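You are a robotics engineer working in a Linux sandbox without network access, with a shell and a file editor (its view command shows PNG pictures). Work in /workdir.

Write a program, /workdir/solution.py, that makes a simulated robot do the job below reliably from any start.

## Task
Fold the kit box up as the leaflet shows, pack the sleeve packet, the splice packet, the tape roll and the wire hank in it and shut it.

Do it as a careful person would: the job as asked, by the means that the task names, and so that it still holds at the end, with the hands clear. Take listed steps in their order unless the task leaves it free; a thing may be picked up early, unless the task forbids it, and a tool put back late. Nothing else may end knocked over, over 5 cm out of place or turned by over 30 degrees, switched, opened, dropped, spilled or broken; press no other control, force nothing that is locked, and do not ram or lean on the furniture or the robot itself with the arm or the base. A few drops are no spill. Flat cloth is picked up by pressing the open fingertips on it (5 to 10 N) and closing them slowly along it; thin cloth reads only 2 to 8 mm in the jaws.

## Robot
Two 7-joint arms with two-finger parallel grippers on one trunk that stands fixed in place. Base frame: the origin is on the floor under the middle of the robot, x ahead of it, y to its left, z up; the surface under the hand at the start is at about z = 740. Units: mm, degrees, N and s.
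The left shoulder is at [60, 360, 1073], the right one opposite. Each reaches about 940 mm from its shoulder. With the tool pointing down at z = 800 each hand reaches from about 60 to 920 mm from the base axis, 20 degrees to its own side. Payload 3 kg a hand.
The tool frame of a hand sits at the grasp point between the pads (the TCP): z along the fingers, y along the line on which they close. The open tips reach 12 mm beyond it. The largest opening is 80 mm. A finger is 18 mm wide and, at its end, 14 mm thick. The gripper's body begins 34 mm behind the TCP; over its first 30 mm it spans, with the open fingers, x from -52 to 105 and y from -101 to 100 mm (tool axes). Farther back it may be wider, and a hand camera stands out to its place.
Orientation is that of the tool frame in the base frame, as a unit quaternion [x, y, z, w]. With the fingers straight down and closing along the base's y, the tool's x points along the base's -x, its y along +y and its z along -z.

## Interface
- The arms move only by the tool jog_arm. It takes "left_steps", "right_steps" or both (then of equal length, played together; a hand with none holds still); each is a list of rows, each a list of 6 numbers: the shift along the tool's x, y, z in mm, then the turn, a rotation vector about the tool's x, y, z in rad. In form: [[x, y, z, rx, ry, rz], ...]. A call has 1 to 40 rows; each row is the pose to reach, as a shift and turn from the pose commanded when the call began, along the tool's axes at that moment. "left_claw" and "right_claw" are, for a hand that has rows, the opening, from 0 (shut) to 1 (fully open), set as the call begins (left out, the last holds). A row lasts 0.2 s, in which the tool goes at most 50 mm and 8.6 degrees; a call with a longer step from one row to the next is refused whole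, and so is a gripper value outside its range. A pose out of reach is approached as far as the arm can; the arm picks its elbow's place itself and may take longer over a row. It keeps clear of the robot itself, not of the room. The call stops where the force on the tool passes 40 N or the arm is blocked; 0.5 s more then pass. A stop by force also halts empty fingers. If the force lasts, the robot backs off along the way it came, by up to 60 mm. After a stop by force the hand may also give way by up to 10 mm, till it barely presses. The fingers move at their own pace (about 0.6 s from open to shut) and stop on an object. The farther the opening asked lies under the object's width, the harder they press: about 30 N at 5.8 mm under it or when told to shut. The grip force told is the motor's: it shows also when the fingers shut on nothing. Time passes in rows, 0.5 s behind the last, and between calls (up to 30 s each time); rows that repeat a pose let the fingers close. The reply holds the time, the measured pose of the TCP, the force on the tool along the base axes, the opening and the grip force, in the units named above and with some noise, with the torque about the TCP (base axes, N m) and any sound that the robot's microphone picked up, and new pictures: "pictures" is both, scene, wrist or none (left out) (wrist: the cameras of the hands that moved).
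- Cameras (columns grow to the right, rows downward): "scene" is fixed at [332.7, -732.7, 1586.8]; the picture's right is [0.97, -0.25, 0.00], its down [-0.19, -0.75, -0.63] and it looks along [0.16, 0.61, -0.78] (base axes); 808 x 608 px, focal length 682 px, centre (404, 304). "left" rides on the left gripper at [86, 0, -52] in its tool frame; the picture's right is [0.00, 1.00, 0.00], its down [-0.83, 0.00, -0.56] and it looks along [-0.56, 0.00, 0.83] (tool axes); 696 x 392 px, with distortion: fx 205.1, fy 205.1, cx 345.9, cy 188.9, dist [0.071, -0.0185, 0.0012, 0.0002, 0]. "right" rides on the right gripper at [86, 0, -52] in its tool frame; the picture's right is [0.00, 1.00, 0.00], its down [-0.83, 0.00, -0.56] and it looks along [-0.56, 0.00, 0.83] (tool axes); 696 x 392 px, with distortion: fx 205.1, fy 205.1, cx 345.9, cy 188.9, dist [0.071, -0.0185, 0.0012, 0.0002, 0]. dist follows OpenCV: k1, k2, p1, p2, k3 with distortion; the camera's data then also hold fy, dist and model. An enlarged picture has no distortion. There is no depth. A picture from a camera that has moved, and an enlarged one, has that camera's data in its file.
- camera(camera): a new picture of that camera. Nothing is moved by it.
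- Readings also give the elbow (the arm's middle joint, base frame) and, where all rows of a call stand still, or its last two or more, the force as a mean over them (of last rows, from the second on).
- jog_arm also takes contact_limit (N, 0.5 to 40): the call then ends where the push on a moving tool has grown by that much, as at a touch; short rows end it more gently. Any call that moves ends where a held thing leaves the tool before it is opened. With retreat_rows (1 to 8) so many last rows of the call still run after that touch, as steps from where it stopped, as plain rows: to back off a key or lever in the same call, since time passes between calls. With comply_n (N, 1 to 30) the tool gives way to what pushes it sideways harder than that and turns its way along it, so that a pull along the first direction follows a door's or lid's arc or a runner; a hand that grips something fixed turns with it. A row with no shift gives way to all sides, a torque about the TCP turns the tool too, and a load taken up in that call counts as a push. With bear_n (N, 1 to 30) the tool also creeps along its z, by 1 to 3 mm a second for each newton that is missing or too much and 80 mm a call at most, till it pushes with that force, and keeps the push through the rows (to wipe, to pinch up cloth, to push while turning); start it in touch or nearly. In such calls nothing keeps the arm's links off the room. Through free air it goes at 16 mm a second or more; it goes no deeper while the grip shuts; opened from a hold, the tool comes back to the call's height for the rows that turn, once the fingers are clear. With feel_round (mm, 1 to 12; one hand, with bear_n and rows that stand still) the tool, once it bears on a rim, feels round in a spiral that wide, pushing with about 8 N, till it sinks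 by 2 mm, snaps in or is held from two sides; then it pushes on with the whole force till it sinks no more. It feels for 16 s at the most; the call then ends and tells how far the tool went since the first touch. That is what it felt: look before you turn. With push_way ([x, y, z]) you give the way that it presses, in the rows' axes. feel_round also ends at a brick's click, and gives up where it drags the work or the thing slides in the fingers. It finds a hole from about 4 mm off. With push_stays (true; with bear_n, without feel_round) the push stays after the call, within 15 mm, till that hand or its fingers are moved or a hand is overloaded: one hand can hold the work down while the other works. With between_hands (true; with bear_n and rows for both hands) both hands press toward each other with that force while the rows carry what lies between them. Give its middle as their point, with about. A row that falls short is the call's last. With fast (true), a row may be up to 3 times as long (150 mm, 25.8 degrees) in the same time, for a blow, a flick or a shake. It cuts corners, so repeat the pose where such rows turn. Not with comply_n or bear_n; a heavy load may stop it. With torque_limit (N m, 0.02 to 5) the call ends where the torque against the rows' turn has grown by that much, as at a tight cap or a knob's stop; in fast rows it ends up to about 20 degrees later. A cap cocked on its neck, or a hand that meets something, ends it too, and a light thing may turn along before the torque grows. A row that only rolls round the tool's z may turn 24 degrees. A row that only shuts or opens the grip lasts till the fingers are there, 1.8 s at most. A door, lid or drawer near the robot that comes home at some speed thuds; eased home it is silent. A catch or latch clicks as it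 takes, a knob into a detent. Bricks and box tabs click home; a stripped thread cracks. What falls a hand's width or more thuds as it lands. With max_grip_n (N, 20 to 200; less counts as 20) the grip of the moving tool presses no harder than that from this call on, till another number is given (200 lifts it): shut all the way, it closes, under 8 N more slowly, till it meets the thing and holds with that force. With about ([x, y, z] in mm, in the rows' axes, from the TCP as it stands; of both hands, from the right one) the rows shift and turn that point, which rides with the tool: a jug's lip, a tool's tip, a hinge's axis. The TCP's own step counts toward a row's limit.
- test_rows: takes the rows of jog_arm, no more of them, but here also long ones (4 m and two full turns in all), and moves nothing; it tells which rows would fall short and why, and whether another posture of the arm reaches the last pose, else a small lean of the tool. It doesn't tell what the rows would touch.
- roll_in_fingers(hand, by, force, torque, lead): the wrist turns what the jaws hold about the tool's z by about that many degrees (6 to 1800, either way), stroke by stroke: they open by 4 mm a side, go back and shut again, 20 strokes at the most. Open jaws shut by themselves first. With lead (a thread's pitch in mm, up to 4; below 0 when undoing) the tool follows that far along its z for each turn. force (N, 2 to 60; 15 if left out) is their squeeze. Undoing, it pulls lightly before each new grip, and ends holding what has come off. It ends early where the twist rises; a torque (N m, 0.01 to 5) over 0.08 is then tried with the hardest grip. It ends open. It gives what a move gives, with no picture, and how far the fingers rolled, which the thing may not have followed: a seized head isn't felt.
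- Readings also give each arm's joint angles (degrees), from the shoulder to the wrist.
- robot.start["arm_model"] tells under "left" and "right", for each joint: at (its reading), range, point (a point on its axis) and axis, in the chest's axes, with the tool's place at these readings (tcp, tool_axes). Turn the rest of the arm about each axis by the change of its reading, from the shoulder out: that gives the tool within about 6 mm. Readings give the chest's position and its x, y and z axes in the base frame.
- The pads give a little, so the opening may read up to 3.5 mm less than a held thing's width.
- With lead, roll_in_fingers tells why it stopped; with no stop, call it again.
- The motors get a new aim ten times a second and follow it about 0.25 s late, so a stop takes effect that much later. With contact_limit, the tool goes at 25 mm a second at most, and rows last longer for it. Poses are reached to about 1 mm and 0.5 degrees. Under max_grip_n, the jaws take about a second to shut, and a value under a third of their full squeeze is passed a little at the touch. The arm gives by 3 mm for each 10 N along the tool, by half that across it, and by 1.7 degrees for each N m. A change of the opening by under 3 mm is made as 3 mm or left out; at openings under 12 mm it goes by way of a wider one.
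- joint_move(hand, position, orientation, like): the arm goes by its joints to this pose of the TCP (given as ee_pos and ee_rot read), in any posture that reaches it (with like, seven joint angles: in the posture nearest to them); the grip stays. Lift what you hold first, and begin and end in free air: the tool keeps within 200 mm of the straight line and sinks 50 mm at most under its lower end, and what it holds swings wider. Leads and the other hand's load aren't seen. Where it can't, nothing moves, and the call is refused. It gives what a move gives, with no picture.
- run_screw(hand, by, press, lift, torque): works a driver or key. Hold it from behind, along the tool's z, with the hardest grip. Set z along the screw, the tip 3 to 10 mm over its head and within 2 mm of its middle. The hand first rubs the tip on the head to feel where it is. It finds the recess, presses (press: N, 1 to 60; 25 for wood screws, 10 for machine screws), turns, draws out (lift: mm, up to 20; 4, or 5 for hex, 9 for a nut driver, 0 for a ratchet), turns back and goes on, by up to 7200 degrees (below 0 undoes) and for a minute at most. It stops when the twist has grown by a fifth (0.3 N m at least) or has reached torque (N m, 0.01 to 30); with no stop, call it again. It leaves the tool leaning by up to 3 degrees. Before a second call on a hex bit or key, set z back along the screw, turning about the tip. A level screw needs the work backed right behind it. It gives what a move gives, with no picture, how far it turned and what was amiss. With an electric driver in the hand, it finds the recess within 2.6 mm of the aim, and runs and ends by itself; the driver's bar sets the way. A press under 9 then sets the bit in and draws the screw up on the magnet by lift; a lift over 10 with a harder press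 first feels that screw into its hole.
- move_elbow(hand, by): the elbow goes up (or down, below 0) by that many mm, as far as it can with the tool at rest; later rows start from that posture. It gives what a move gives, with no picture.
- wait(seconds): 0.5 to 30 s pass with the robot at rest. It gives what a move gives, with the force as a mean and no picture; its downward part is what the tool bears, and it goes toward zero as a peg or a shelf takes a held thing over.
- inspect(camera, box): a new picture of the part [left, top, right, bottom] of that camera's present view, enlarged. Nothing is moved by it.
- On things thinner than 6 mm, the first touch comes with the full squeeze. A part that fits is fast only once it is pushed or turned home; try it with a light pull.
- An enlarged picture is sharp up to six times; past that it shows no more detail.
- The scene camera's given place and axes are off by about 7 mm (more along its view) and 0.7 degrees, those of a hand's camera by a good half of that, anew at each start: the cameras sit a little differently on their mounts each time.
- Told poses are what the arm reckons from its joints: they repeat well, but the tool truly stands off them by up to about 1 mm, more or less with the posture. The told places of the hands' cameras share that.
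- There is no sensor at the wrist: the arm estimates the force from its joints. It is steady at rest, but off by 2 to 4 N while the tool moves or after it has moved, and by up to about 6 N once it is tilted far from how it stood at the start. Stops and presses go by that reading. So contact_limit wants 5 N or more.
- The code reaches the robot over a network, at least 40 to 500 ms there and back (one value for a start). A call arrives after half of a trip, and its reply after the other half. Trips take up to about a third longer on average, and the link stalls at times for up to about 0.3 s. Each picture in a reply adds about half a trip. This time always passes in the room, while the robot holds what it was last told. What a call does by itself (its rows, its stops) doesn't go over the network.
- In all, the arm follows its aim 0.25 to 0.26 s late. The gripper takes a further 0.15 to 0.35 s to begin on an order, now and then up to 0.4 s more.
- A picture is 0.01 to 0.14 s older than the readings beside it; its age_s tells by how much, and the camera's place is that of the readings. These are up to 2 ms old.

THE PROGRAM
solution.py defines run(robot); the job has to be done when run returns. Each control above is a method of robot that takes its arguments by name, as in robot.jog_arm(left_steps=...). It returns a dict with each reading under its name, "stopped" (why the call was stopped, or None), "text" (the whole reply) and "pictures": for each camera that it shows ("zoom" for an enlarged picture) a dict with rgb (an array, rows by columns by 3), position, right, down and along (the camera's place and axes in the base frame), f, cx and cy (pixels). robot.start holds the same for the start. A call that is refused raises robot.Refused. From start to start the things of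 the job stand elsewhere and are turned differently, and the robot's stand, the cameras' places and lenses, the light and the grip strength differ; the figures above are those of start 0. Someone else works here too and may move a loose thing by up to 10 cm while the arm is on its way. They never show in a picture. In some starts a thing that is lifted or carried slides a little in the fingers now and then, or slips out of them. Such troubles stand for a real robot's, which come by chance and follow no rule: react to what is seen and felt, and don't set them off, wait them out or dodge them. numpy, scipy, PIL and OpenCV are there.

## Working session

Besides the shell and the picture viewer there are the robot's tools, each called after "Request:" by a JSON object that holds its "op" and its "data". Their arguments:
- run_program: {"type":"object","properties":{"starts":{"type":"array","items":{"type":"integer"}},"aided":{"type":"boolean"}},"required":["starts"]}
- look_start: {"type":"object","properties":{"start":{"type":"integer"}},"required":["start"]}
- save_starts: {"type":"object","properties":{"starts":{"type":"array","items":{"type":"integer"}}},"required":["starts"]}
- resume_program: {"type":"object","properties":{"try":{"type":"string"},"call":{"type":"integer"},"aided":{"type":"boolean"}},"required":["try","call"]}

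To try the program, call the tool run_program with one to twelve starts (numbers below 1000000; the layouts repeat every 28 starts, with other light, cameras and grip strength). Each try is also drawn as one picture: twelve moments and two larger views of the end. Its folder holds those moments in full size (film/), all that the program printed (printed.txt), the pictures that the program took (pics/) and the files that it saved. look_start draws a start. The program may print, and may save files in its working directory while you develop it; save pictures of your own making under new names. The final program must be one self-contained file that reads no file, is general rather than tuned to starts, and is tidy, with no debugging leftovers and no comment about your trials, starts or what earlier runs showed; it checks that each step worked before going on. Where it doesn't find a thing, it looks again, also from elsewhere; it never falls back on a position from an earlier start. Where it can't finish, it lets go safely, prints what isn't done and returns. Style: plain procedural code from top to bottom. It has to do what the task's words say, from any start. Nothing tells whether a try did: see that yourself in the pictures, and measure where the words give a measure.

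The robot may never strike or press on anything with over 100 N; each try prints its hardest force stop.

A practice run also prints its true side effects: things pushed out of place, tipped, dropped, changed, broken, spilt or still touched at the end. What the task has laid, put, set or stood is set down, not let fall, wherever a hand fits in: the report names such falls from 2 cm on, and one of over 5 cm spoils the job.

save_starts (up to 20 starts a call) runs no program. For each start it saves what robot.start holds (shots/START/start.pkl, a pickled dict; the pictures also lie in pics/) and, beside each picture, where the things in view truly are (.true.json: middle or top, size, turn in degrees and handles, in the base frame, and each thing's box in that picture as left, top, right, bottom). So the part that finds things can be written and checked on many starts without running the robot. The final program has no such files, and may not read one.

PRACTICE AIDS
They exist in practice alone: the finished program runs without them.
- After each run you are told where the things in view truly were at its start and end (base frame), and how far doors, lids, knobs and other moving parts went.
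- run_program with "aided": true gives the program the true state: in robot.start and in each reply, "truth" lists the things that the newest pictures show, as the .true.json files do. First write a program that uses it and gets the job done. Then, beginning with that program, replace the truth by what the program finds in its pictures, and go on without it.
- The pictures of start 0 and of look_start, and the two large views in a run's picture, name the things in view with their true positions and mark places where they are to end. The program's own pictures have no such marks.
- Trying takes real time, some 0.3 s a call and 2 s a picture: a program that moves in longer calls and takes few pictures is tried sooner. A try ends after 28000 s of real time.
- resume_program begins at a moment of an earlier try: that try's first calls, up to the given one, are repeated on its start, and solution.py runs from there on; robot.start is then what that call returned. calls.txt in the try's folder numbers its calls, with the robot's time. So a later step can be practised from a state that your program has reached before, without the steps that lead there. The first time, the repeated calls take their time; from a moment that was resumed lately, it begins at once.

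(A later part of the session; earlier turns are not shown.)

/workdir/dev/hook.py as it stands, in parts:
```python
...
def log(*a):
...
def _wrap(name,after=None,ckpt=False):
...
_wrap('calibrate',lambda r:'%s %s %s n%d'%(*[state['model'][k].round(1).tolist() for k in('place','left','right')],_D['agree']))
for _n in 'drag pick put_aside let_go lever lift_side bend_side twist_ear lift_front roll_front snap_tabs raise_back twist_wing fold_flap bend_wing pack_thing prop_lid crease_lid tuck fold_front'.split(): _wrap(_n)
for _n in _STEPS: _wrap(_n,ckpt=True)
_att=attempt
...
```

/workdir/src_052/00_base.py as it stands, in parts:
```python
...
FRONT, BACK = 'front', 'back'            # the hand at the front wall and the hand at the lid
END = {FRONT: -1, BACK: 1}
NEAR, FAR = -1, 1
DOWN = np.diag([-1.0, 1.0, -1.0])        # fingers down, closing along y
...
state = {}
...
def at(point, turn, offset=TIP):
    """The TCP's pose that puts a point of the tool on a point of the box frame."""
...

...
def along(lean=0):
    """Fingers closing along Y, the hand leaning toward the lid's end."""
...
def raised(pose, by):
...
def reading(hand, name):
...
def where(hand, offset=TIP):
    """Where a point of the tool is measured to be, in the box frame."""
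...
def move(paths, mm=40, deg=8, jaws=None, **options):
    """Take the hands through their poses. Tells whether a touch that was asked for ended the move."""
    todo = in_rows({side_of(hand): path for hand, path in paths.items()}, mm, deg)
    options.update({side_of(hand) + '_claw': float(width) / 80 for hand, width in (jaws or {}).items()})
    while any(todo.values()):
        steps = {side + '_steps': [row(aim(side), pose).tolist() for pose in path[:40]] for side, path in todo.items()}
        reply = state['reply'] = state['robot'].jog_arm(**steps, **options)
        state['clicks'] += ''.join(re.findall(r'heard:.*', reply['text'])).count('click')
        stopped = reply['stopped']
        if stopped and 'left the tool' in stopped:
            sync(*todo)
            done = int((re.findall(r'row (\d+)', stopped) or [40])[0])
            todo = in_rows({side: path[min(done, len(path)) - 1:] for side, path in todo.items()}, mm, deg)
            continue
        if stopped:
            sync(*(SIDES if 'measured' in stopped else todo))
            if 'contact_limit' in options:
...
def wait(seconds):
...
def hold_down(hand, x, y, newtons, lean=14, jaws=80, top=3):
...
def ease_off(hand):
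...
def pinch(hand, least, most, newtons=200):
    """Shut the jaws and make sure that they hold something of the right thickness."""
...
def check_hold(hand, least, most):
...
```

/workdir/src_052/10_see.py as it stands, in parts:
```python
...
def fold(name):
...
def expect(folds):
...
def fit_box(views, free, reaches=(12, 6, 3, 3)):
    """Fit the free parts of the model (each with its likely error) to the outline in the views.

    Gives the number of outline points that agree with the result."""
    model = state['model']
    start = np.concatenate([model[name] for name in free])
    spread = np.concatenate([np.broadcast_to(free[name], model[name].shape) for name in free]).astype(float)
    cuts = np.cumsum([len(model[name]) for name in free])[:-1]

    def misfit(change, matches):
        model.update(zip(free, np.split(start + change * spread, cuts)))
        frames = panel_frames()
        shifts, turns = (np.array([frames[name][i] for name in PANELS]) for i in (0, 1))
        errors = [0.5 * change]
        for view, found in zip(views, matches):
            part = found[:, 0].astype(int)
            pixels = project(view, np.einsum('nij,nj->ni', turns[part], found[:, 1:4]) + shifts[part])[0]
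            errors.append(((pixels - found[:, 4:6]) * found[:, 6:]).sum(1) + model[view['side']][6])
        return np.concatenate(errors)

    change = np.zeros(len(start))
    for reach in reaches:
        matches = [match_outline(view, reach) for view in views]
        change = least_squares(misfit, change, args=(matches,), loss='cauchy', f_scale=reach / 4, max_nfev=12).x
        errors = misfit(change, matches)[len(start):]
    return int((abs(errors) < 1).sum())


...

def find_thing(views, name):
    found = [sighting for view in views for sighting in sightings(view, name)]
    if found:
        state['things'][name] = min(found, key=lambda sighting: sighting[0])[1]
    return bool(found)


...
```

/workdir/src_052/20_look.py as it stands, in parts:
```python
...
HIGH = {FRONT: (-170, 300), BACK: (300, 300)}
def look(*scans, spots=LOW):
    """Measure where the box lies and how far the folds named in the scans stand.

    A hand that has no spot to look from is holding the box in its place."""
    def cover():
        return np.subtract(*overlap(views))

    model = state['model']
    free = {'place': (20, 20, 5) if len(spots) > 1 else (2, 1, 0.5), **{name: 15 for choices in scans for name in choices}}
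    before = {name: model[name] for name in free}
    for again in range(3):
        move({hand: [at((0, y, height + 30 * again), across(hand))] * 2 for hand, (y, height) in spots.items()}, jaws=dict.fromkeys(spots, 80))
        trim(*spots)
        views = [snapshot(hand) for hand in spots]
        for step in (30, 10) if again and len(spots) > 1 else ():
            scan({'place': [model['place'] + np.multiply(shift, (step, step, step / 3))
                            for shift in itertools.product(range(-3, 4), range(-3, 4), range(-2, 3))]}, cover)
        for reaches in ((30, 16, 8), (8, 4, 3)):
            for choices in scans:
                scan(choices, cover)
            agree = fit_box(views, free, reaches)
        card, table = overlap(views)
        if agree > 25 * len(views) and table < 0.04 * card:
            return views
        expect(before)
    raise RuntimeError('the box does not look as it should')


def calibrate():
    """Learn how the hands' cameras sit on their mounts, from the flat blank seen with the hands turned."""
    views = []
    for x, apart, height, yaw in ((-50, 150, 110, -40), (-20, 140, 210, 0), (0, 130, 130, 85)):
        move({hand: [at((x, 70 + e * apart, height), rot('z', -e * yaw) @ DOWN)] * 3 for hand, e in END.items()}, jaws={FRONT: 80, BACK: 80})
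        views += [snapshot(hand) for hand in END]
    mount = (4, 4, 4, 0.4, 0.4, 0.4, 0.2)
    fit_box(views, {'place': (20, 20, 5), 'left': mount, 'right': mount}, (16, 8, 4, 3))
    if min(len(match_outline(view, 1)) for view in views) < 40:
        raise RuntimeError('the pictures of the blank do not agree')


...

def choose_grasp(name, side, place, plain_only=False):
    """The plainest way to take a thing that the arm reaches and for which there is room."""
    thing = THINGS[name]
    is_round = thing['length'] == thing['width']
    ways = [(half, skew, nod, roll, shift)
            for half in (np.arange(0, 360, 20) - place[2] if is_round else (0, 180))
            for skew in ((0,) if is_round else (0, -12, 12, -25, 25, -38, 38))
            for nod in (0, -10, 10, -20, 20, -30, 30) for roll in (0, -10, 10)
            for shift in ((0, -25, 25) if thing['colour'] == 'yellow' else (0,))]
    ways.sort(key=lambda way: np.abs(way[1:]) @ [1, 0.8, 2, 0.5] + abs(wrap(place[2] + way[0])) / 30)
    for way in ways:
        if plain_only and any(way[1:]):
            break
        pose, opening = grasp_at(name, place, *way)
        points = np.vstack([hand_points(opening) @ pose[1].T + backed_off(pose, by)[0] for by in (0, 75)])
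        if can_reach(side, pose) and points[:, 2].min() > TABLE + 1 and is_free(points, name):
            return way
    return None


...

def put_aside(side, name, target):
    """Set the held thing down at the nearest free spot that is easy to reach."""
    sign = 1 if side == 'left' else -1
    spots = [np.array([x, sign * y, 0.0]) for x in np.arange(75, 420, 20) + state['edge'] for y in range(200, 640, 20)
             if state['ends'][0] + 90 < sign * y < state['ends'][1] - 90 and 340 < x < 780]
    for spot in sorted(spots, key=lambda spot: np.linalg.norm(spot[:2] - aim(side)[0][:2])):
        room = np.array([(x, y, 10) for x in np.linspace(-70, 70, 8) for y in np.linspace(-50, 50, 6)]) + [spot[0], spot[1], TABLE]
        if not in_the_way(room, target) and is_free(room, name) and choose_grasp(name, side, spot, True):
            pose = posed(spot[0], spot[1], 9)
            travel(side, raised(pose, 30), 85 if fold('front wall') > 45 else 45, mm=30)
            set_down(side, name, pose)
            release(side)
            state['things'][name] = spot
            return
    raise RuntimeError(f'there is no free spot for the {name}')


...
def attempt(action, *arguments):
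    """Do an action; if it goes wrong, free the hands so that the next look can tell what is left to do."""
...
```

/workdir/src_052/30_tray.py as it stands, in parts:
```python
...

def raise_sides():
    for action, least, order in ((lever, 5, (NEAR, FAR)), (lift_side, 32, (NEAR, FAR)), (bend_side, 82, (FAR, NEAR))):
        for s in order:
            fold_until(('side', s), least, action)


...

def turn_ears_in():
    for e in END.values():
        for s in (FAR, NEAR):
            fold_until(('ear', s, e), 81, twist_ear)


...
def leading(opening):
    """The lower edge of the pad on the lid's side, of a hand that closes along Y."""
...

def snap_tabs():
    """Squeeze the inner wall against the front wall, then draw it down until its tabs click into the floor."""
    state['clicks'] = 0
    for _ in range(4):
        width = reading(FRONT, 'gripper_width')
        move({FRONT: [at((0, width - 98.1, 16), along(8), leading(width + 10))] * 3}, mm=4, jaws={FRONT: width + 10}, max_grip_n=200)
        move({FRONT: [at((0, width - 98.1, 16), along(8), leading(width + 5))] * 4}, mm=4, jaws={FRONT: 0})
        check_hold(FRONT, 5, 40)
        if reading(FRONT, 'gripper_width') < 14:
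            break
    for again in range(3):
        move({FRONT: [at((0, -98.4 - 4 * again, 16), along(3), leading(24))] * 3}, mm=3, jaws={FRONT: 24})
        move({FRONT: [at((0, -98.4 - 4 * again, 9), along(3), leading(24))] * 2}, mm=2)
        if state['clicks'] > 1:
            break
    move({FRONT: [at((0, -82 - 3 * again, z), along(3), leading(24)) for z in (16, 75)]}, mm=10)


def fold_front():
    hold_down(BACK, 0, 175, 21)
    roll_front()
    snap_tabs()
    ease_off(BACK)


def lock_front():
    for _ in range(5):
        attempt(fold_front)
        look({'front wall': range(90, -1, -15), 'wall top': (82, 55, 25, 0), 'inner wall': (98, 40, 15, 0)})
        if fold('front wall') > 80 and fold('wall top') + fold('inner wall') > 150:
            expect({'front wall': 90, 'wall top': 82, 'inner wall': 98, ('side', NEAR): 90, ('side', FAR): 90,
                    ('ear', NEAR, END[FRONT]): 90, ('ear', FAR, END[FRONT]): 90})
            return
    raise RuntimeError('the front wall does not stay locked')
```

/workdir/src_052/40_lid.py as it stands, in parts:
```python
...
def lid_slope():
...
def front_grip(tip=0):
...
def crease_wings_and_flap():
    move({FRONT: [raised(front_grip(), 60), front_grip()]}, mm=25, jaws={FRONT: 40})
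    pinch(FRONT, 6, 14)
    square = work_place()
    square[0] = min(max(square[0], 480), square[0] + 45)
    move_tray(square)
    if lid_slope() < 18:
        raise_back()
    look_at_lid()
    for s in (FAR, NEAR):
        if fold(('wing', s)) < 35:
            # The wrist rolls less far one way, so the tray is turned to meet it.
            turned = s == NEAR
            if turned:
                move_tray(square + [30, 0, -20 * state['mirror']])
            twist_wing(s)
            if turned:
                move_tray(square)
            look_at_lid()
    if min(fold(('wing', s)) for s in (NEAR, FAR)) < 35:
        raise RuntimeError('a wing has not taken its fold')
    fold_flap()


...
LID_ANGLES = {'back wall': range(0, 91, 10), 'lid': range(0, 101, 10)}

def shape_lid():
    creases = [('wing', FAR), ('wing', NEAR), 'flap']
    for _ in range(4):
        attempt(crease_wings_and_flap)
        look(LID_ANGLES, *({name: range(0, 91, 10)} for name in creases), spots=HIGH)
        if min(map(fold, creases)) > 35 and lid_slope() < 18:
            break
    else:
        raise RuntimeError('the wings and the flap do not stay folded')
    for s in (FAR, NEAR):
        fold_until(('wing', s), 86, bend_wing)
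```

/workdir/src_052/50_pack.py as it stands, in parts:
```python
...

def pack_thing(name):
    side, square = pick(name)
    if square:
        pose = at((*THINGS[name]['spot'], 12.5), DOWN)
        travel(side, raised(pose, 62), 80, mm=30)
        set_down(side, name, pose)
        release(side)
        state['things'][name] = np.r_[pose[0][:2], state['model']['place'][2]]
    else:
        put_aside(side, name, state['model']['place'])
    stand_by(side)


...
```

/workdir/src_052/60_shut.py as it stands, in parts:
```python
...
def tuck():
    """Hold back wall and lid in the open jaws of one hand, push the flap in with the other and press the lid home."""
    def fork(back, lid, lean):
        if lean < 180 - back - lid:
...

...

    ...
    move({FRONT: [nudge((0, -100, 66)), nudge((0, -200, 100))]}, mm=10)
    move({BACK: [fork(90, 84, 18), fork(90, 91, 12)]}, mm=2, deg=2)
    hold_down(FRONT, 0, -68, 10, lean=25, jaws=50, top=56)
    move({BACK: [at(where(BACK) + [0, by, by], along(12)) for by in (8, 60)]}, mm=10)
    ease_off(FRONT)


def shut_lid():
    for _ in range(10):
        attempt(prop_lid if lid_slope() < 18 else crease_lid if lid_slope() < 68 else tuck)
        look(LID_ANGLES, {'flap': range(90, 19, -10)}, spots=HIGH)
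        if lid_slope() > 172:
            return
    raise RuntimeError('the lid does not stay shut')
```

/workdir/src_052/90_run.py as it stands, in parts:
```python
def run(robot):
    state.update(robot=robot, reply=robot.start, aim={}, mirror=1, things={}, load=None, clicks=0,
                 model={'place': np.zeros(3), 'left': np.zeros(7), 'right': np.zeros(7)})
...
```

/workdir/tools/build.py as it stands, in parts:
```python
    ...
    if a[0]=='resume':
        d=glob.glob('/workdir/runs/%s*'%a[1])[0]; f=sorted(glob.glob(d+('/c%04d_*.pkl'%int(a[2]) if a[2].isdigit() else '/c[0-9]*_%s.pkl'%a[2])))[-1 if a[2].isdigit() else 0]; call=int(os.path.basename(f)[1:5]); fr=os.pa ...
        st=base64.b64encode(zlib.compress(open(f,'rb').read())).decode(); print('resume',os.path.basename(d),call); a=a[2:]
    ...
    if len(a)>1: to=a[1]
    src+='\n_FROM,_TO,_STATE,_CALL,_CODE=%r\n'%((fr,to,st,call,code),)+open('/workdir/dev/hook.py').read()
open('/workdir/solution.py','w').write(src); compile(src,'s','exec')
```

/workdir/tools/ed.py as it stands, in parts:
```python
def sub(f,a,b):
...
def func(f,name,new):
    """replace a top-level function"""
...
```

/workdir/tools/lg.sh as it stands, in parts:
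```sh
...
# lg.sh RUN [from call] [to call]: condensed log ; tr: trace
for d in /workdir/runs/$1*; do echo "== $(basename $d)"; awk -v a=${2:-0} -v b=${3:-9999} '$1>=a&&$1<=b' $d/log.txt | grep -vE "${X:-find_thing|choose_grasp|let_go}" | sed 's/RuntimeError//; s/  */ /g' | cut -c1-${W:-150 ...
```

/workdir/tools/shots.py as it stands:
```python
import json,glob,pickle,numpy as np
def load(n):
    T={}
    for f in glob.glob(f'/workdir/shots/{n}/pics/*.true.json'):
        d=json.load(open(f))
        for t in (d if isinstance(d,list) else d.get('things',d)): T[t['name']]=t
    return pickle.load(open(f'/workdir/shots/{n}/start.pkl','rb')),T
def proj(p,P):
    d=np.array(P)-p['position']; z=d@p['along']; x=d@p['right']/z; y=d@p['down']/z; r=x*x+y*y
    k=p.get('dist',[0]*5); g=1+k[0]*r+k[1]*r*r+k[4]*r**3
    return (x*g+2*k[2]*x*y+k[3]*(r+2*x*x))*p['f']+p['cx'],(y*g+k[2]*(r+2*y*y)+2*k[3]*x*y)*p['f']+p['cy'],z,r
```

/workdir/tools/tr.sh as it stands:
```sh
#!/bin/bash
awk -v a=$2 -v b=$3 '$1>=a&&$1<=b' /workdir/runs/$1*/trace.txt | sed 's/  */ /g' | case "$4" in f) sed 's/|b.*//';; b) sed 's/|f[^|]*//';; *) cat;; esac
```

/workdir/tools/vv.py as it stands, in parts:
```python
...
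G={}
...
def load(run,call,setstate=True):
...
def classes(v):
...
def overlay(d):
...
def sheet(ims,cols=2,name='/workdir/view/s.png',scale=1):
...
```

View /workdir/view/s.png

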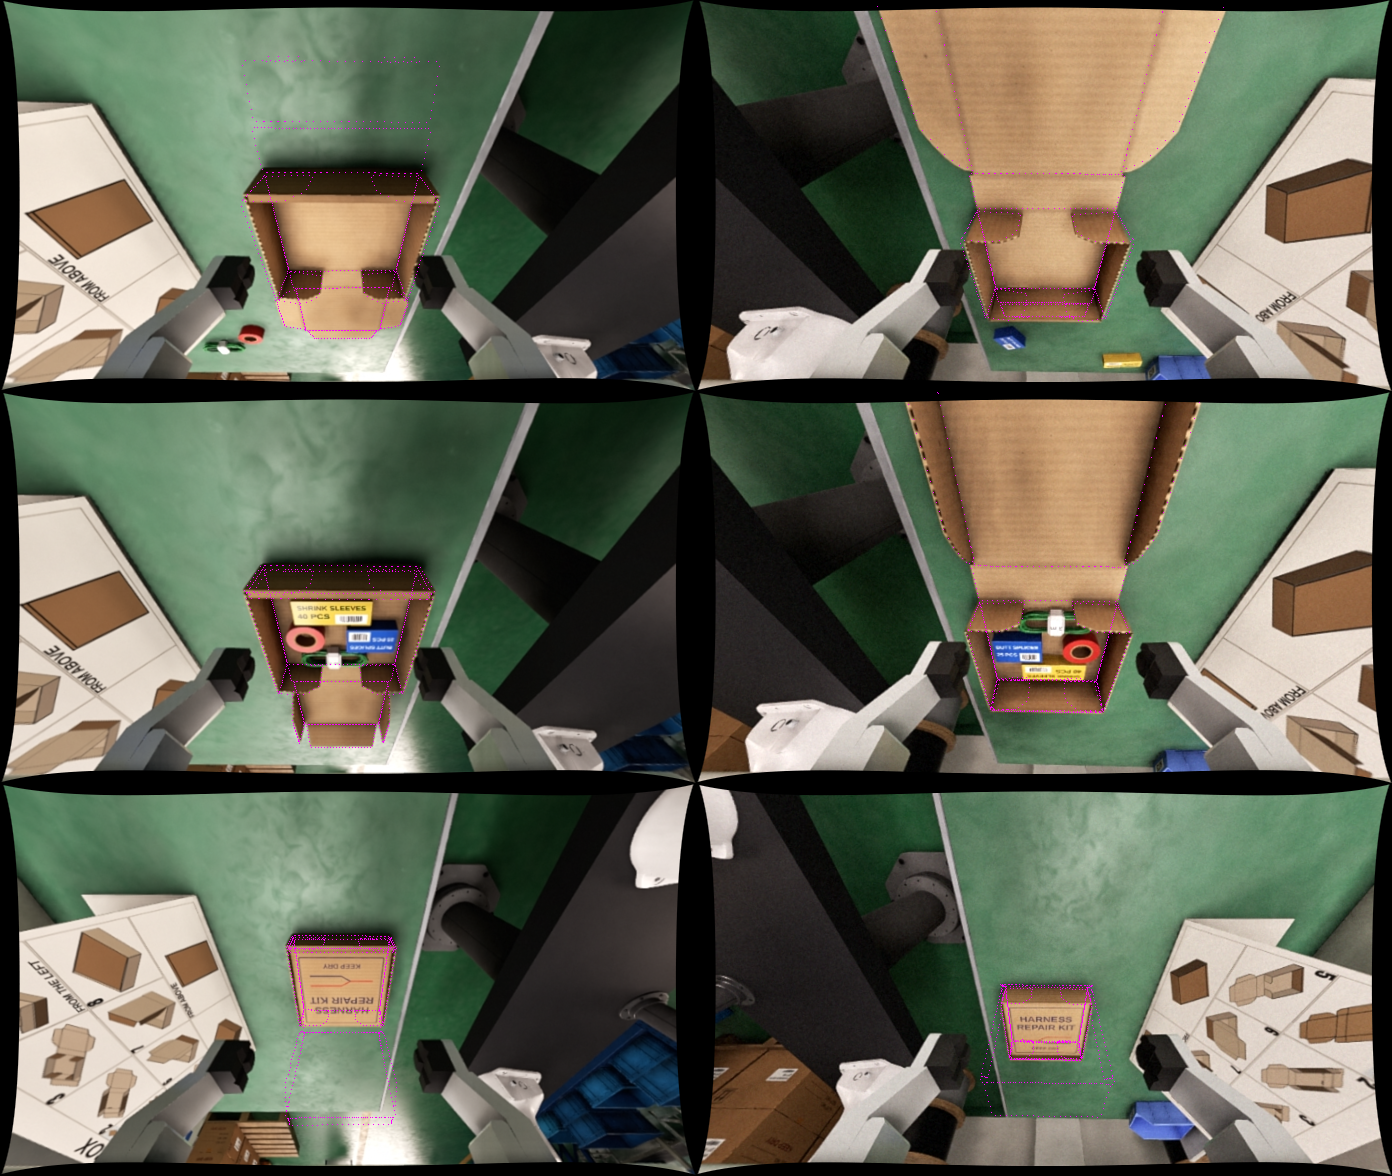

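```bash
cd /workdir && tools/tr.sh 052 445 452 b; tools/tr.sh 052 464 481 | cut -c1-170; cat > /tmp/a.py <<'EOF'
import sys; sys.path.insert(0,'/workdir/tools')
from vv import *
d=load('052',245); rgb=cv2.GaussianBlur(d['und'].astype(np.float32),(0,0),.7)+8
for y in range(150,200,5): r,g,b=rgb[y,340]; print(y,rgb[y,340].round(),'%.2f %.2f'%(np.log(r/g),np.log(b/g)),end=' | ')
import shots
o=[]
for n in range(28):
    st=pickle.load(open('/workdir/shots/%d/start.pkl'%n,'rb'))
    for s in ('left','right'):
        v=G['view_of'](s,st['pictures'][s]); g=v['light']; a=np.log((v['warm']+g).clip(1)/g); b=-v['vivid']-a; m=v['table']&(g>80)
        o.append((np.median(a[m]),np.median(b[m]),np.median((a-b)[m])))
print(np.percentile(o,[0,10,50,90,100],axis=0).round(2).T)
EOF
python /tmp/a.py
```

```text
445 962 crease_lid d[0 2 -0] |b [-1.2 288.8 115.1] F[-1 2 2] w69.6
446 970 crease_lid L=39 d[0 2 -0] |b [-0.2 -31.1 202.8] F[0 2 2] w69.6
447 971 leave_tray d[0 2 -0] |b [0.3 -30.7 202.8] F[0 2 2] w69.6
448 972 leave_tray d[0 2 -0] |b [0.3 -30.8 202.6] F[0 2 1] w69.6
449 976 crease_lid L=78 d[0 1 -0] |b [-0.8 -94.1 93.9] F[1 1 1] w69.6
450 982 crease_lid d[0 1 -0] |b [-0.9 -94.0 94.0] F[1 1 1] w69.6
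451 989 crease_lid B=50 L=45 d[0 1 -0] |b [0.0 149.8 213.8] F[-2 -1 1] w69.6
452 991 crease_lid d[0 1 -0] |b [-0.1 232.4 250.8] F[0 0 -1] w69.6
464 1016 tuck Rb=89 B=84 L=51 d[1 3 -0] |f [-0.2 -85.9 60.5] F[-2 0 14] w50.0 |b [-1.7 78.2 82.3] F[-2 4 7] w79.0
465 1018 leave_tray L=53 d[1 2 -0] |f [-0.3 -89.9 72.0] F[0 3 1] w49.8 |b [-1.6 78.1 80.5] F[-1 1 2] w79.6
466 1019 leave_tray B=82 L=54 d[1 1 -0] |f [-0.4 -249.5 86.7] F[0 1 -1] w49.8 |b [-1.6 78.0 80.4] F[-1 2 2] w79.6
467 1021 tuck B=90 L=75 d[1 -0 -0] |f [-0.1 -249.5 86.8] F[0 0 -1] w49.8 |b [-2.2 63.5 57.6] F[0 1 4] w79.6
468 1024 tuck L=74 d[1 -0 -0] |f [0.3 -117.8 83.5] F[1 1 2] w49.8 |b [-2.1 63.6 57.9] F[-1 0 3] w79.6
469 1027 tuck B=86 L=78 Fl=98 d[1 -0 -0] |f [0.4 -91.3 65.6] F[0 -3 0] w49.8 |b [-1.7 64.1 57.9] F[-1 3 2] w80.0
470 1029 tuck L=82 Fl=93 d[1 1 -0] |f [0.7 -94.1 56.0] F[-2 -3 3] w49.8 |b [-1.5 63.9 55.0] F[-1 2 4] w79.6
471 1032 tuck Fl=92 d[1 -0 -0] |f [-0.0 -208.2 95.7] F[1 3 1] w49.8 |b [-1.9 62.9 54.7] F[-1 1 2] w79.6
472 1034 tuck B=88 L=92 d[1 -0 -0] |f [0.1 -207.9 95.6] F[1 3 1] w49.8 |b [-1.4 63.5 47.8] F[-1 2 4] w79.6
473 1036 hold_down Fl=87 d[1 -0 -0] |f [0.6 -66.8 121.4] F[0 0 -1] w49.8 |b [-1.5 63.9 47.0] F[-1 0 4] w79.6
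474 1038 press d[1 -0 -0] |f [0.4 -67.8 61.7] F[0 1 1] w49.8 |b [-1.6 64.0 47.3] F[-1 2 2] w79.6
475 1039 press d[1 -0 -0] |f [0.0 -68.2 57.3] F[0 0 1] w49.8 |b [-1.5 64.0 47.2] F[-1 1 2] w79.6
476 1041 press L=94 d[1 -0 -0] |f [0.0 -68.3 54.0] F[1 -1 3] w49.8 |b [-1.5 64.0 47.0] F[-1 1 1] w79.6
477 1042 press Fl=86 d[1 -0 -0] |f [0.0 -68.5 52.4] F[1 1 4] w49.8 |b [-1.6 64.0 47.1] F[-1 1 1] w79.6
478 1044 press d[1 -0 -0] |f [0.0 -68.5 52.3] F[0 0 9] w49.8 |b [-1.7 64.0 47.1] F[-1 1 1] w79.6
479 1046 tuck d[1 -0 -0] |f [0.0 -68.5 52.2] F[0 0 8] w49.8 |b [-4.0 123.1 106.8] F[0 0 0] w79.6
480 1048 ease_off d[1 -0 -0] |f [-0.1 -68.6 63.5] F[-1 2 -3] w49.8 |b [-3.8 122.8 106.6] F[0 0 0] w79.6
481 1049 ease_off d[1 -0 -0] |f [-0.3 -67.9 143.2] F[2 1 0] w49.8 |b [-3.6 122.8 106.6] F[-1 -1 -1] w79.6
150 [ 88. 107.  88.] -0.19 -0.20 | 155 [73. 87. 72.] -0.18 -0.20 | 160 [49. 62. 49.] -0.23 -0.24 | 165 [26. 37. 26.] -0.35 -0.33 | 170 [31. 23. 13.] 0.29 -0.55 | 175 [43. 32. 17.] 0.30 -0.64 | 180 [48. 36. 19.] 0.29 -0.64 | 185 [51. 38. 20.] 0.29 -0.63 | 190 [54. 41. 22.] 0.29 -0.60 | 195 [127.  94.  65.] 0.30 -0.37 | [[-0.4  -0.38 -0.31 -0.28 -0.25]
 [-0.3  -0.26 -0.2  -0.14 -0.12]
 [-0.27 -0.19 -0.11 -0.03  0.03]]
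```

```bash
cd /workdir && PYTHONPATH=tools python - <<'EOF'
from ed import *
sub('src/10_see.py',"args=(matches,), loss=","args=(matches,), bounds=(-3, 3), loss=")
sub('src/20_look.py',"{name: 15 for choices","{name: 2.5 for choices")
sub('src/20_look.py',"(4, 4, 4, 0.4, 0.4, 0.4, 0.2)","(5, 5, 6, 0.5, 0.5, 0.5, 0.2)")
func('src/30_tray.py','snap_tabs','''
def snap_tabs():
    """Squeeze the inner wall against the front wall, then draw it down so that its tabs sink into the floor."""
    for _ in range(4):
        width = reading(FRONT, 'gripper_width')
        move({FRONT: [at((0, width - 98.1, 16), along(8), leading(width + 10))] * 3}, mm=4, jaws={FRONT: width + 10}, max_grip_n=200)
        move({FRONT: [at((0, width - 98.1, 16), along(8), leading(width + 5))] * 4}, mm=4, jaws={FRONT: 0})
        check_hold(FRONT, 5, 40)
        if reading(FRONT, 'gripper_width') < 14:
            break
    for y in (-98.4, -101):
        move({FRONT: [at((0, y, 17), along(3), leading(24))] * 3}, mm=3, jaws={FRONT: 24})
        move({FRONT: [at((0, y, 7), along(3), leading(24))] * 2}, mm=2)
        if 'click' in state['reply']['text']:
            break
        move({FRONT: [at((0, y + 12, z), along(3), leading(24)) for z in (12, 17)]}, mm=6)
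    move({FRONT: [at((0, -83, z), along(3), leading(24)) for z in (17, 75)]}, mm=10)


def grip_tray():
    """Pinch the double front wall. It is this thin only when the tabs are home."""
    move({FRONT: [at((0, -93.3, z), DOWN) for z in (90, 34)]}, mm=25, jaws={FRONT: 40})
    pinch(FRONT, 6, 11.5)
''')
func('src/30_tray.py','lock_front','''
def lock_front():
    for _ in range(5):
        attempt(fold_front)
        look({'front wall': range(90, -1, -15), 'wall top': (82, 55, 25, 10, 0), 'inner wall': (98, 40, 15, 0)},
             {('side', NEAR): [87], ('side', FAR): [87]})
        if fold('front wall') > 80 and fold('wall top') + fold('inner wall') > 110 and attempt(grip_tray):
            expect({'front wall': 90, 'wall top': 82, 'inner wall': 98})
            for s in (NEAR, FAR):
                expect({('side', s): 89.5, ('ear', s, END[FRONT]): 90})
            return
    raise RuntimeError('the front wall does not stay locked')
''')
sub('src/40_lid.py','''    move({FRONT: [raised(front_grip(), 60), front_grip()]}, mm=25, jaws={FRONT: 40})
    pinch(FRONT, 6, 14)
''','''    if reading(FRONT, 'gripper_width') > 14:
        grip_tray()
''')
sub('src/00_base.py','''        state['clicks'] += ''.join(re.findall(r'heard:.*', reply['text'])).count('click')
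''','')
sub('src/90_run.py',' clicks=0,','')
sub('src/60_shut.py','''fork(90, 91, 12)]}, mm=2, deg=2)
    hold_down(FRONT, 0, -68, 10, lean=25, jaws=50, top=56)
    move({BACK: [at(where(BACK) + [0, by, by], along(12)) for by in (8, 60)]}, mm=10)
    ease_off(FRONT)
''','''fork(90, 92, 12)]}, mm=2, deg=2)
    wait(3)
    move({BACK: [at(where(BACK) + [0, by, by], along(12)) for by in (8, 60)]}, mm=10)


def press_lid():
    hold_down(FRONT, 0, -60, 10, jaws=50, top=55)
    ease_off(FRONT)
''')
func('src/60_shut.py','shut_lid','''
def shut_lid():
    for _ in range(10):
        slope = lid_slope()
        attempt(prop_lid if slope < 18 else crease_lid if slope < 68 else tuck if slope < 165 else press_lid)
        look(LID_ANGLES, {'flap': range(90, 19, -10)}, spots=HIGH)
        if lid_slope() > 155:
            look({'back wall': [88], 'lid': range(92, 60, -2)}, {'flap': range(90, 19, -10)})
            if lid_slope() > 176 and fold('flap') > 70:
                return
    raise RuntimeError('the lid does not stay shut')
''')
sub('dev/hook.py',"tuck fold_front'","tuck press_lid'")
sub('dev/hook.py',"for _n in _STEPS: _wrap","_wrap('grip_tray',lambda r:'w%.1f'%reading(FRONT,'gripper_width'))\nfor _n in _STEPS: _wrap")
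EOF
cat >> tools/vv.py <<'EOF'
def relook(run,cs,*scans,pre=None):
    D=[load(run,c) for c in cs]; it=iter([d['view'] for d in D]*3)
    G.update(move=lambda *a,**k:0,trim=lambda *a:0,snapshot=lambda h:next(it))
    if pre: G['expect'](pre)
    try: V=G['look'](*scans,spots=dict(list(G['LOW'].items())[:len(cs)])); c,t=G['overlap'](V)
    except RuntimeError as e: print(e); return D
    print(run,cs,G['state']['model']['place'].round(1),{n:round(G['fold'](n),1) for s in scans for n in s},'%.1f%%'%(100*t/c),'left',len(list(it)))
    return D
EOF
cat > /tmp/a.py <<'EOF'
import sys; sys.path.insert(0,'/workdir/tools')
from vv import *
relook('052',(245,246),{'front wall': range(90, -1, -15), 'wall top': (82, 55, 25, 10, 0), 'inner wall': (98, 40, 15, 0)},{('side', -1): [87], ('side', 1): [87]})
D=relook('052',(483,484),G['LID_ANGLES'], {'flap': range(90, 19, -10)})
sheet([cv2.resize(x[120:290,260:430],None,fx=2,fy=2,interpolation=0) for d in D for x in (overlay(d),classes(d['view']))],4)
EOF
python /tmp/a.py
```

```text
052 (245, 246) [562.7 -86.2   1.4] {'front wall': np.float64(88.4), 'wall top': np.float64(74.5), 'inner wall': np.float64(105.5), ('side', -1): np.float64(89.2), ('side', 1): np.float64(88.8)} 0.1% left 4
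052 (483, 484) [ 5.586e+02 -8.210e+01  2.000e-01] {'back wall': np.float64(91.7), 'lid': np.float64(90.2), 'flap': np.float64(90.0)} 0.2% left 4
```

View /workdir/view/s.png

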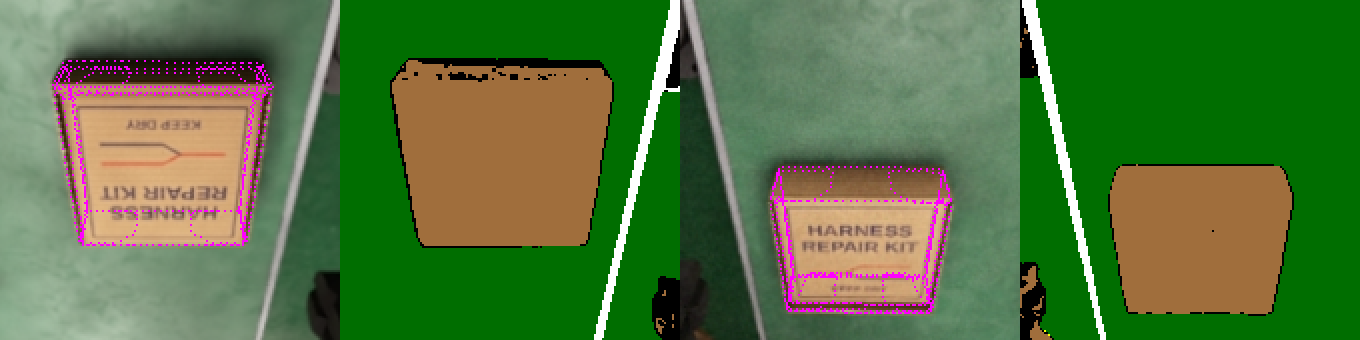

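```bash
cd /workdir && python tools/build.py dev
```

```text
(no output)
```

Request:
{"op": "run_program", "data": {"starts": [3,12], "aided": true}}

```text
start 3: the program crashed; ended at 230 s after 149 calls; force stops 4, the hardest at 40 N; side effects: wj box right side is still touched; wj box left side is still touched; picture: runs/053_start3/film.png
truly, at the start (base frame, mm): kit box middle [616.0, -90.0, 741.0], turned 37.0 degrees; sleeve packet middle [592.0, -416.0, 750.0], turned -115.0 degrees; kit box inside top [615.0, -89.0, 743.0], turned 37.0 degrees; splice packet middle [831.0, -449.0, 750.0], turned 72.0 degrees; tape roll middle [788.0, 247.0, 749.0], turned 158.0 degrees; wire hank middle [468.0, 340.0, 750.0], turned -121.0 degrees; kit box left front ear middle [594.0, -259.0, 741.0], turned to -0.0 degrees (shut 90.0, open 0.0); kit box right lid wing middle [556.0, 171.0, 741.0], turned to 0.0 degrees (shut 90.0, open 0.0); kit box left side middle [521.0, -161.0, 741.0], turned to -0.0 degrees (shut 90.0, open 0.0); kit box right back ear middle [637.0, 79.0, 741.0], turned to 0.0 degrees (shut 90.0, open 0.0); kit box front wall middle [689.0, -189.0, 741.0], turned to -0.0 degrees (shut 90.0, open 0.0); kit box wall top middle [707.0, -213.0, 741.0], turned to 0.0 degrees (shut 90.0, open 0.0); kit box lid middle [472.0, 104.0, 741.0], turned to 0.0 degrees (shut 90.0, open 0.0); kit box inner wall middle [725.0, -237.0, 741.0], turned to 0.0 degrees (shut 90.0, open 0.0); kit box back wall middle [542.0, 9.0, 741.0], turned to 0.0 degrees (shut 90.0, open 0.0); kit box lid flap middle [404.0, 195.0, 741.0], turned to 0.0 degrees (shut 90.0, open 0.0)
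truly, at the end (base frame, mm): kit box middle [563.0, -78.0, 762.0], turned 2.0 degrees; sleeve packet middle [594.0, -461.0, 750.0], turned 180.0 degrees; kit box inside top [564.0, -77.0, 763.0], turned 2.0 degrees; splice packet middle [831.0, -449.0, 750.0], turned 72.0 degrees; tape roll middle [788.0, 247.0, 749.0], turned 158.0 degrees; wire hank middle [477.0, 480.0, 750.0], turned 180.0 degrees; kit box left side middle [452.0, -83.0, 797.0], turned to 20.7 degrees (shut 90.0, open 0.0); kit box right back ear middle [674.0, 49.0, 742.0], turned to 0.8 degrees (shut 90.0, open 0.0); kit box right side middle [679.0, -73.0, 742.0], turned to 12.7 degrees (shut 90.0, open 0.0); kit box left front ear middle [457.0, -205.0, 797.0], turned to 0.2 degrees (shut 90.0, open 0.0); kit box back wall middle [558.0, 45.0, 763.0], turned to 3.9 degrees (shut 90.0, open 0.0); kit box front wall middle [569.0, -201.0, 762.0], turned to 0.8 degrees (shut 90.0, open 0.0); kit box left back ear middle [447.0, 39.0, 797.0], turned to 0.0 degrees (shut 90.0, open 0.0); kit box wall top middle [570.0, -231.0, 763.0], turned to -0.0 degrees (shut 90.0, open 0.0); kit box right lid wing middle [661.0, 170.0, 749.0], turned to 1.2 degrees (shut 90.0, open 0.0); kit box inner wall middle [571.0, -261.0, 763.0], turned to -0.0 degrees (shut 90.0, open 0.0)
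truly, parts that move: kit box left front ear turns from 90 (shut) to 0 (open) degrees: -0 at the start, -0 to 0.2 on the way, 0.2 at the end; kit box right lid wing turns from 90 (shut) to 0 (open) degrees: 0 at the start, 0 to 1.2 on the way, 1.2 at the end; kit box left side turns from 90 (shut) to 0 (open) degrees: -0 at the start, -0 to 28.5 on the way, 20.7 at the end; kit box right back ear turns from 90 (shut) to 0 (open) degrees: 0 at the start, 0 to 0.8 on the way, 0.8 at the end; kit box front wall turns from 90 (shut) to 0 (open) degrees: -0 at the start, -0 to 0.9 on the way, 0.8 at the end; kit box wall top turns from 90 (shut) to 0 (open) degrees: 0 at the start, 0 to 0 on the way, -0 at the end; kit box lid turns from 90 (shut) to 0 (open) degrees: 0 at the start, 0 to 0 on the way, 0 at the end; kit box inner wall turns from 90 (shut) to 0 (open) degrees: 0 at the start, 0 to 0 on the way, -0 at the end
ove({side: still(side, 4) + [(place, turn), (place, unwound)]}, mm=15, jaws={side: min(80, reading(side, 'gripper_width') + 20)})
    ~~~~^^^^^^^^^^^^^^^^^^^^^^^^^^^^^^^^^^^^^^^^^^^^^^^^^^^^^^^^^^^^^^^^^^^^^^^^^^^^^^^^^^^^^^^^^^^^^^^^^^^^^^^^^^^^^^^^^^^^^^^^^^^^^^
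  File "solution.py", line 146, in move
    raise RuntimeError(f'the {side} arm does not reach its pose')
RuntimeError: the right arm does not reach its pose

During handling of the above exception, another exception occurred:

Traceback (most recent call last):
  File "solution.py", line 824, in attempt
    action(*arguments)
    ~~~~~~^^^^^^^^^^^^
  File "solution.py", line 1478, in wrapped
    try: r=f(*a,**k)
           ~^^^^^^^^
  File "solution.py", line 817, in let_go
    move({side: still(side, 4) + [(place, turn), (place, unwound)]}, mm=15, jaws={side: min(80, reading(side, 'gripper_width') + 20)})
    ~~~~^^^^^^^^^^^^^^^^^^^^^^^^^^^^^^^^^^^^^^^^^^^^^^^^^^^^^^^^^^^^^^^^^^^^^^^^^^^^^^^^^^^^^^^^^^^^^^^^^^^^^^^^^^^^^^^^^^^^^^^^^^^^^^
  File "solution.py", line 146, in move
    raise RuntimeError(f'the {side} arm does not reach its pose')
RuntimeError: the right arm does not reach its pose

During handling of the above exception, another exception occurred:

Traceback (most recent call last):
  File "solution.py", line 1509, in run
    if not _STATE: return _run(robot)
                          ~~~~^^^^^^^
  File "solution.py", line 1426, in run
    attempt(let_go)
    ~~~~~~~^^^^^^^^
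  File "solution.py", line 1501, in attempt
    def attempt(*a): _ckpt(_D.get('step','lay_out')); return _att(*a)
                                                             ~~~~^^^^
  File "solution.py", line 827, in attempt
    let_go()
    ~~~~~~^^
  File "solution.py", line 1478, in wrapped
    try: r=f(*a,**k)
           ~^^^^^^^^
  File "solution.py", line 817, in let_go
    move({side: still(side, 4) + [(place, turn), (place, unwound)]}, mm=15, jaws={side: min(80, reading(side, 'gripper_width') + 20)})
    ~~~~^^^^^^^^^^^^^^^^^^^^^^^^^^^^^^^^^^^^^^^^^^^^^^^^^^^^^^^^^^^^^^^^^^^^^^^^^^^^^^^^^^^^^^^^^^^^^^^^^^^^^^^^^^^^^^^^^^^^^^^^^^^^^^
  File "solution.py", line 146, in move
    raise RuntimeError(f'the {side} arm does not reach its pose')
RuntimeError: the right arm does not reach its pose

start 12: the program ran to its end; ended at 306 s after 201 calls; force stops 0; side effects: none; picture: runs/053_start12/film.png
truly, at the start (base frame, mm): kit box middle [505.0, 121.0, 741.0], turned 161.0 degrees; sleeve packet middle [488.0, -335.0, 750.0], turned 68.0 degrees; kit box inside top [504.0, 119.0, 743.0], turned 161.0 degrees; splice packet middle [338.0, -391.0, 750.0], turned -161.0 degrees; tape roll middle [679.0, 385.0, 749.0], turned 2.0 degrees; wire hank middle [364.0, 383.0, 750.0], turned 33.0 degrees; kit box inner wall middle [565.0, 293.0, 741.0], turned to -0.0 degrees (shut 90.0, open 0.0); kit box wall top middle [555.0, 266.0, 741.0], turned to -0.0 degrees (shut 90.0, open 0.0); kit box front wall middle [545.0, 237.0, 741.0], turned to -0.0 degrees (shut 90.0, open 0.0); kit box left lid wing middle [527.0, -146.0, 741.0], turned to 0.0 degrees (shut 90.0, open 0.0); kit box right front ear middle [434.0, 275.0, 741.0],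 turned to -0.0 degrees (shut 90.0, open 0.0); kit box lid flap middle [389.0, -215.0, 741.0], turned to 0.0 degrees (shut 90.0, open 0.0); kit box lid middle [426.0, -107.0, 741.0], turned to 0.0 degrees (shut 90.0, open 0.0); kit box left front ear middle [657.0, 198.0, 741.0], turned to -0.0 degrees (shut 90.0, open 0.0); kit box left back ear middle [577.0, -34.0, 741.0], turned to 0.0 degrees (shut 90.0, open 0.0); kit box back wall middle [465.0, 4.0, 741.0], turned to -0.0 degrees (shut 90.0, open 0.0)
truly, at the end (base frame, mm): kit box middle [450.0, 91.0, 742.0], turned 178.0 degrees; sleeve packet middle [569.0, -379.0, 750.0], turned 0.0 degrees; kit box inside top [450.0, 89.0, 743.0], turned 178.0 degrees; splice packet middle [338.0, -391.0, 750.0], turned -161.0 degrees; tape roll middle [679.0, 385.0, 749.0], turned 2.0 degrees; wire hank middle [372.0, 460.0, 750.0], turned 0.0 degrees; kit box front wall middle [454.0, 214.0, 742.0], turned to 0.4 degrees (shut 90.0, open 0.0); kit box wall top middle [455.0, 244.0, 742.0], turned to -0.1 degrees (shut 90.0, open 0.0); kit box inner wall middle [456.0, 273.0, 742.0], turned to -0.0 degrees (shut 90.0, open 0.0); kit box lid middle [443.0, -150.0, 742.0], turned to 0.0 degrees (shut 90.0, open 0.0); kit box back wall middle [446.0, -32.0, 742.0], turned to 0.0 degrees (shut 90.0, open 0.0); kit box right front ear middle [344.0, 217.0, 760.0], turned to 0.2 degrees (shut 90.0, open 0.0); kit box right back ear middle [336.0, -28.0, 760.0], turned to 0.1 degrees (shut 90.0, open 0.0); kit box left front ear middle [572.0, 210.0, 745.0], turned to 0.0 degrees (shut 90.0, open 0.0); kit box right lid wing middle [335.0, -150.0, 742.0], turned to 1.4 degrees (shut 90.0, open 0.0); kit box left lid wing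 middle [550.0, -157.0, 742.0], turned to 1.4 degrees (shut 90.0, open 0.0)
truly, parts that move: kit box inner wall turns from 90 (shut) to 0 (open) degrees: -0 at the start, -0 to -0 on the way, -0 at the end; kit box wall top turns from 90 (shut) to 0 (open) degrees: -0 at the start, -0.1 to -0 on the way, -0.1 at the end; kit box front wall turns from 90 (shut) to 0 (open) degrees: -0 at the start, -0 to 0.9 on the way, 0.4 at the end; kit box left lid wing turns from 90 (shut) to 0 (open) degrees: 0 at the start, 0 to 2.5 on the way, 1.4 at the end; kit box right front ear turns from 90 (shut) to 0 (open) degrees: -0 at the start, -0 to 0.2 on the way, 0.2 at the end; kit box lid flap turns from 90 (shut) to 0 (open) degrees: 0 at the start, 0 to 0 on the way, 0 at the end; kit box lid turns from 90 (shut) to 0 (open) degrees: 0 at the start, 0 to 0 on the way, 0 at the end; kit box left front ear turns from 90 (shut) to 0 (open) degrees: -0 at the start, -0.2 to -0 on the way, 0 at the end
Stopped, as one side does not stay folded. Not done: raising the side walls, turning the ears in, locking the front wall, folding the back wall, the wings and the flap, packing the things, shutting the lid.
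```

```bash
cd /workdir; cat > tools/sm.py <<'EOF'
"""sm.py RUN: one-paragraph summary of each try's log"""
import sys,glob,re
for d in sorted(glob.glob('/workdir/runs/%s*'%sys.argv[1])):
    o=[]
    for l in open(d+'/log.txt'):
        w=l.split(); c,n=w[0],w[2]; rest=' '.join(w[3:]); m=re.search(r'd\[(\S+) (\S+) (\S+)\]',rest)
        big=m and (max(abs(float(m[1])),abs(float(m[2])))>(3 if n=='look' else 7) or abs(float(m[3]))>(1 if n=='look' else 3))
        if m and not big: rest=rest.replace(m[0],'').strip()
        if n=='FAIL': o.append('\n  !!%s %s\n  '%(c,rest.replace('RuntimeError','')[:210]))
        elif n in('STOP','SHORT','SOUND'):
            if 'changed by' not in rest: o.append('<%s %s %s>'%(c,n,rest[:60]))
        elif n=='look':
            if big or float(re.search(r'([\d.]+)%',rest)[1])>2.5: o.append('(%s look %s)'%(c,rest))
        elif n=='survey': o.append(rest)
        elif n=='calibrate': o.append('cal '+rest[:rest.index(']')+1])
        elif n in('lay_out','raise_sides','turn_ears_in','lock_front','shape_lid','pack','shut_lid'): o.append('#%s'%c+(' DONE t'+w[1] if n=='shut_lid' else ''))
        elif n in('pick','put_aside','drag','pack_thing'): o.append(n[:4]+' '+''.join(x[:3] for x in w[3:] if x in('tape','splice','sleeve','wire'))+(m[0] if big else ''))
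        elif n not in('find_thing','choose_grasp','let_go'): o.append(''.join(x[0] for x in n.split('_'))+':'+re.sub(r'\b(Lw|Rw|B|L|Fl)=-?[012]\b ?','',re.sub(r'^(-?\d ?)+','',rest)).strip())
    print(d[14:],'; '.join(o))
EOF
python tools/sm.py 053
```

```text
053_start12 [504 119 -19] edge 255.0 ends [-620 830] leaf [675 115 -7]; pick sle; put_ sle; pick wir; put_ wir; drag d[35 19 -10]; drag d[16 7 -4]; drag d[9 3 -1]; cal [454.7, 82.2, -1.5]; #75; 
  !!91 lever -1 0 ('the edge slipped off the finger') Rs=3  tilt3 |f [-125.0 -8.2 4.7] F[-6 0 22] w0.0 |b [59.4 38.9 120.6] F[1 -1 3] w79.9
  ; l:Ls=6 Rs=11; ls:Rs=46; <147 SHORT left row 5 (row 5: the arm would meet the other arm; short b>; <148 SHORT left row 4 (row 4: the arm would meet the other arm; short b>; <149 SHORT left row 2 (row 2: the arm would meet the other arm; short b>; 
  !!149 lift_side 1 0 ('the left arm does not reach its pose')  |f [112.2 -41.6 26.3] F[-1 1 0] w79.7 |b [-13.4 44.6 4.7] F[-5 3 23] w79.7
  ; <162 SHORT left row 5 (row 5: the arm would meet the other arm; short b>; <163 SHORT left row 4 (row 4: the arm would meet the other arm; short b>; <164 SHORT left row 2 (row 2: the arm would meet the other arm; short b>; 
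  !!164 lift_side 1 1 ('the left arm does not reach its pose')  |f [111.6 -42.4 24.4] F[-1 4 1] w79.7 |b [-13.3 45.0 4.9] F[-2 3 22] w79.7
  ; <176 SHORT left row 5 (row 5: the arm would meet the other arm; short b>; <177 SHORT left row 3 (row 3: the arm would meet the other arm; short b>; 
  !!177 lift_side 1 2 ('the left arm does not reach its pose')  |f [111.9 -42.1 26.2] F[-2 2 2] w79.7 |b [-13.5 44.3 4.6] F[-4 5 22] w79.7
  ; <189 SHORT left row 5 (row 5: the arm would meet the other arm; short b>; <190 SHORT left row 5 (row 5: the arm would meet the other arm; short b>; <191 SHORT left row 2 (row 2: the arm would meet the other arm; short b>; <192 SHORT left row 2 (row 2: the arm would meet the other arm; short b>; 
  !!192 lift_side 1 3 ('the left arm does not reach its pose')  |f [111.3 -42.5 22.5] F[-1 2 2] w79.7 |b [-13.1 44.9 4.7] F[-2 3 21] w79.7
  ; 
  !!198 raise_sides ('one side does not stay folded')  |f [-0.2 -131.2 148.8] F[-1 1 -1] w79.7 |b [-0.8 189.0 150.6] F[1 0 1] w79.5
  
053_start3 [618 -93 37] edge 405.0 ends [-675 575] leaf [865 -160 5]; pick sle; put_ sle; pick wir; put_ wir; <42 STOP row 7 (left hand): passed its limit at 40 N (the re>; 
  !!42 drag [560 -80 0] ('a move was stopped: stopped in row 7 (left hand): the force on the tool passed its limit at 40 N (the readings are from after d[28 -4 20] |f [24.1 -35.3 3.6] F[-1 1 1] w39.6 |b [-30.1 253.2 3
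  ; <55 STOP row 3 (left hand): passed its limit at 40 N (the re>; 
  !!55 drag [560 -80 0] ('a move was stopped: stopped in row 3 (left hand): the force on the tool passed its limit at 40 N (the readings are from after d[11 0 11] |f [12.8 -36.3 3.3] F[-2 0 3] w39.6 |b [-16.6 256.6 3.
  ; <69 STOP row 2 (left hand): passed its limit at 40 N (the re>; 
  !!69 drag [560 -80 0] ('a move was stopped: stopped in row 2 (left hand): the force on the tool passed its limit at 40 N (the readings are from after d[5 2 6] |f [10.3 -35.4 3.3] F[-1 1 0] w39.9 |b [-15.0 257.6 3.7]
  ; <83 STOP row 1 (left hand): passed its limit at 40 N (the re>; 
  !!83 drag [560 -80 0] ('a move was stopped: stopped in row 1 (left hand): the force on the tool passed its limit at 40 N (the readings are from after d[2 1 5] |f [11.2 -35.0 3.5] F[0 0 1] w40.0 |b [-15.6 257.7 3.7] 
  ; drag ; cal [558.3, -77.7, 1.7]; #110; l:Ls=7 Rs=1; <143 SHORT right row 1 (row 1: the arm would meet the other arm; short >; 
  !!143 lever 1 0 ('the right arm does not reach its pose') Ls=21 Rs=12 B=4 Rw=1  tilt12 |f [-89.3 -33.7 64.1] F[-7 -3 1] w80.0 |b [128.3 62.6 4.3] F[-3 -1 21] w0.0
  ; <145 SHORT right row 5 (row 5: the arm would meet the other arm; short >; 
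  !!145 let_go ('the right arm does not reach its pose')  tilt13 |f [-88.7 -33.3 65.5] F[-5 -2 0] w80.0 |b [128.4 62.6 4.3] F[-3 -1 21] w0.0
  ; <147 SHORT right row 5 (row 5: the arm would meet the other arm; short >; 
  !!147 let_go ('the right arm does not reach its pose')  tilt13 |f [-88.7 -33.3 65.5] F[-5 -2 0] w80.0 |b [128.4 62.6 4.3] F[-3 -1 21] w0.0
  ; <149 SHORT right row 5 (row 5: the arm would meet the other arm; short >; 
  !!149 let_go ('the right arm does not reach its pose')  tilt13 |f [-88.7 -33.3 65.5] F[-5 -2 0] w80.0 |b [128.4 62.6 4.3] F[-3 -1 21] w0.0
  
```

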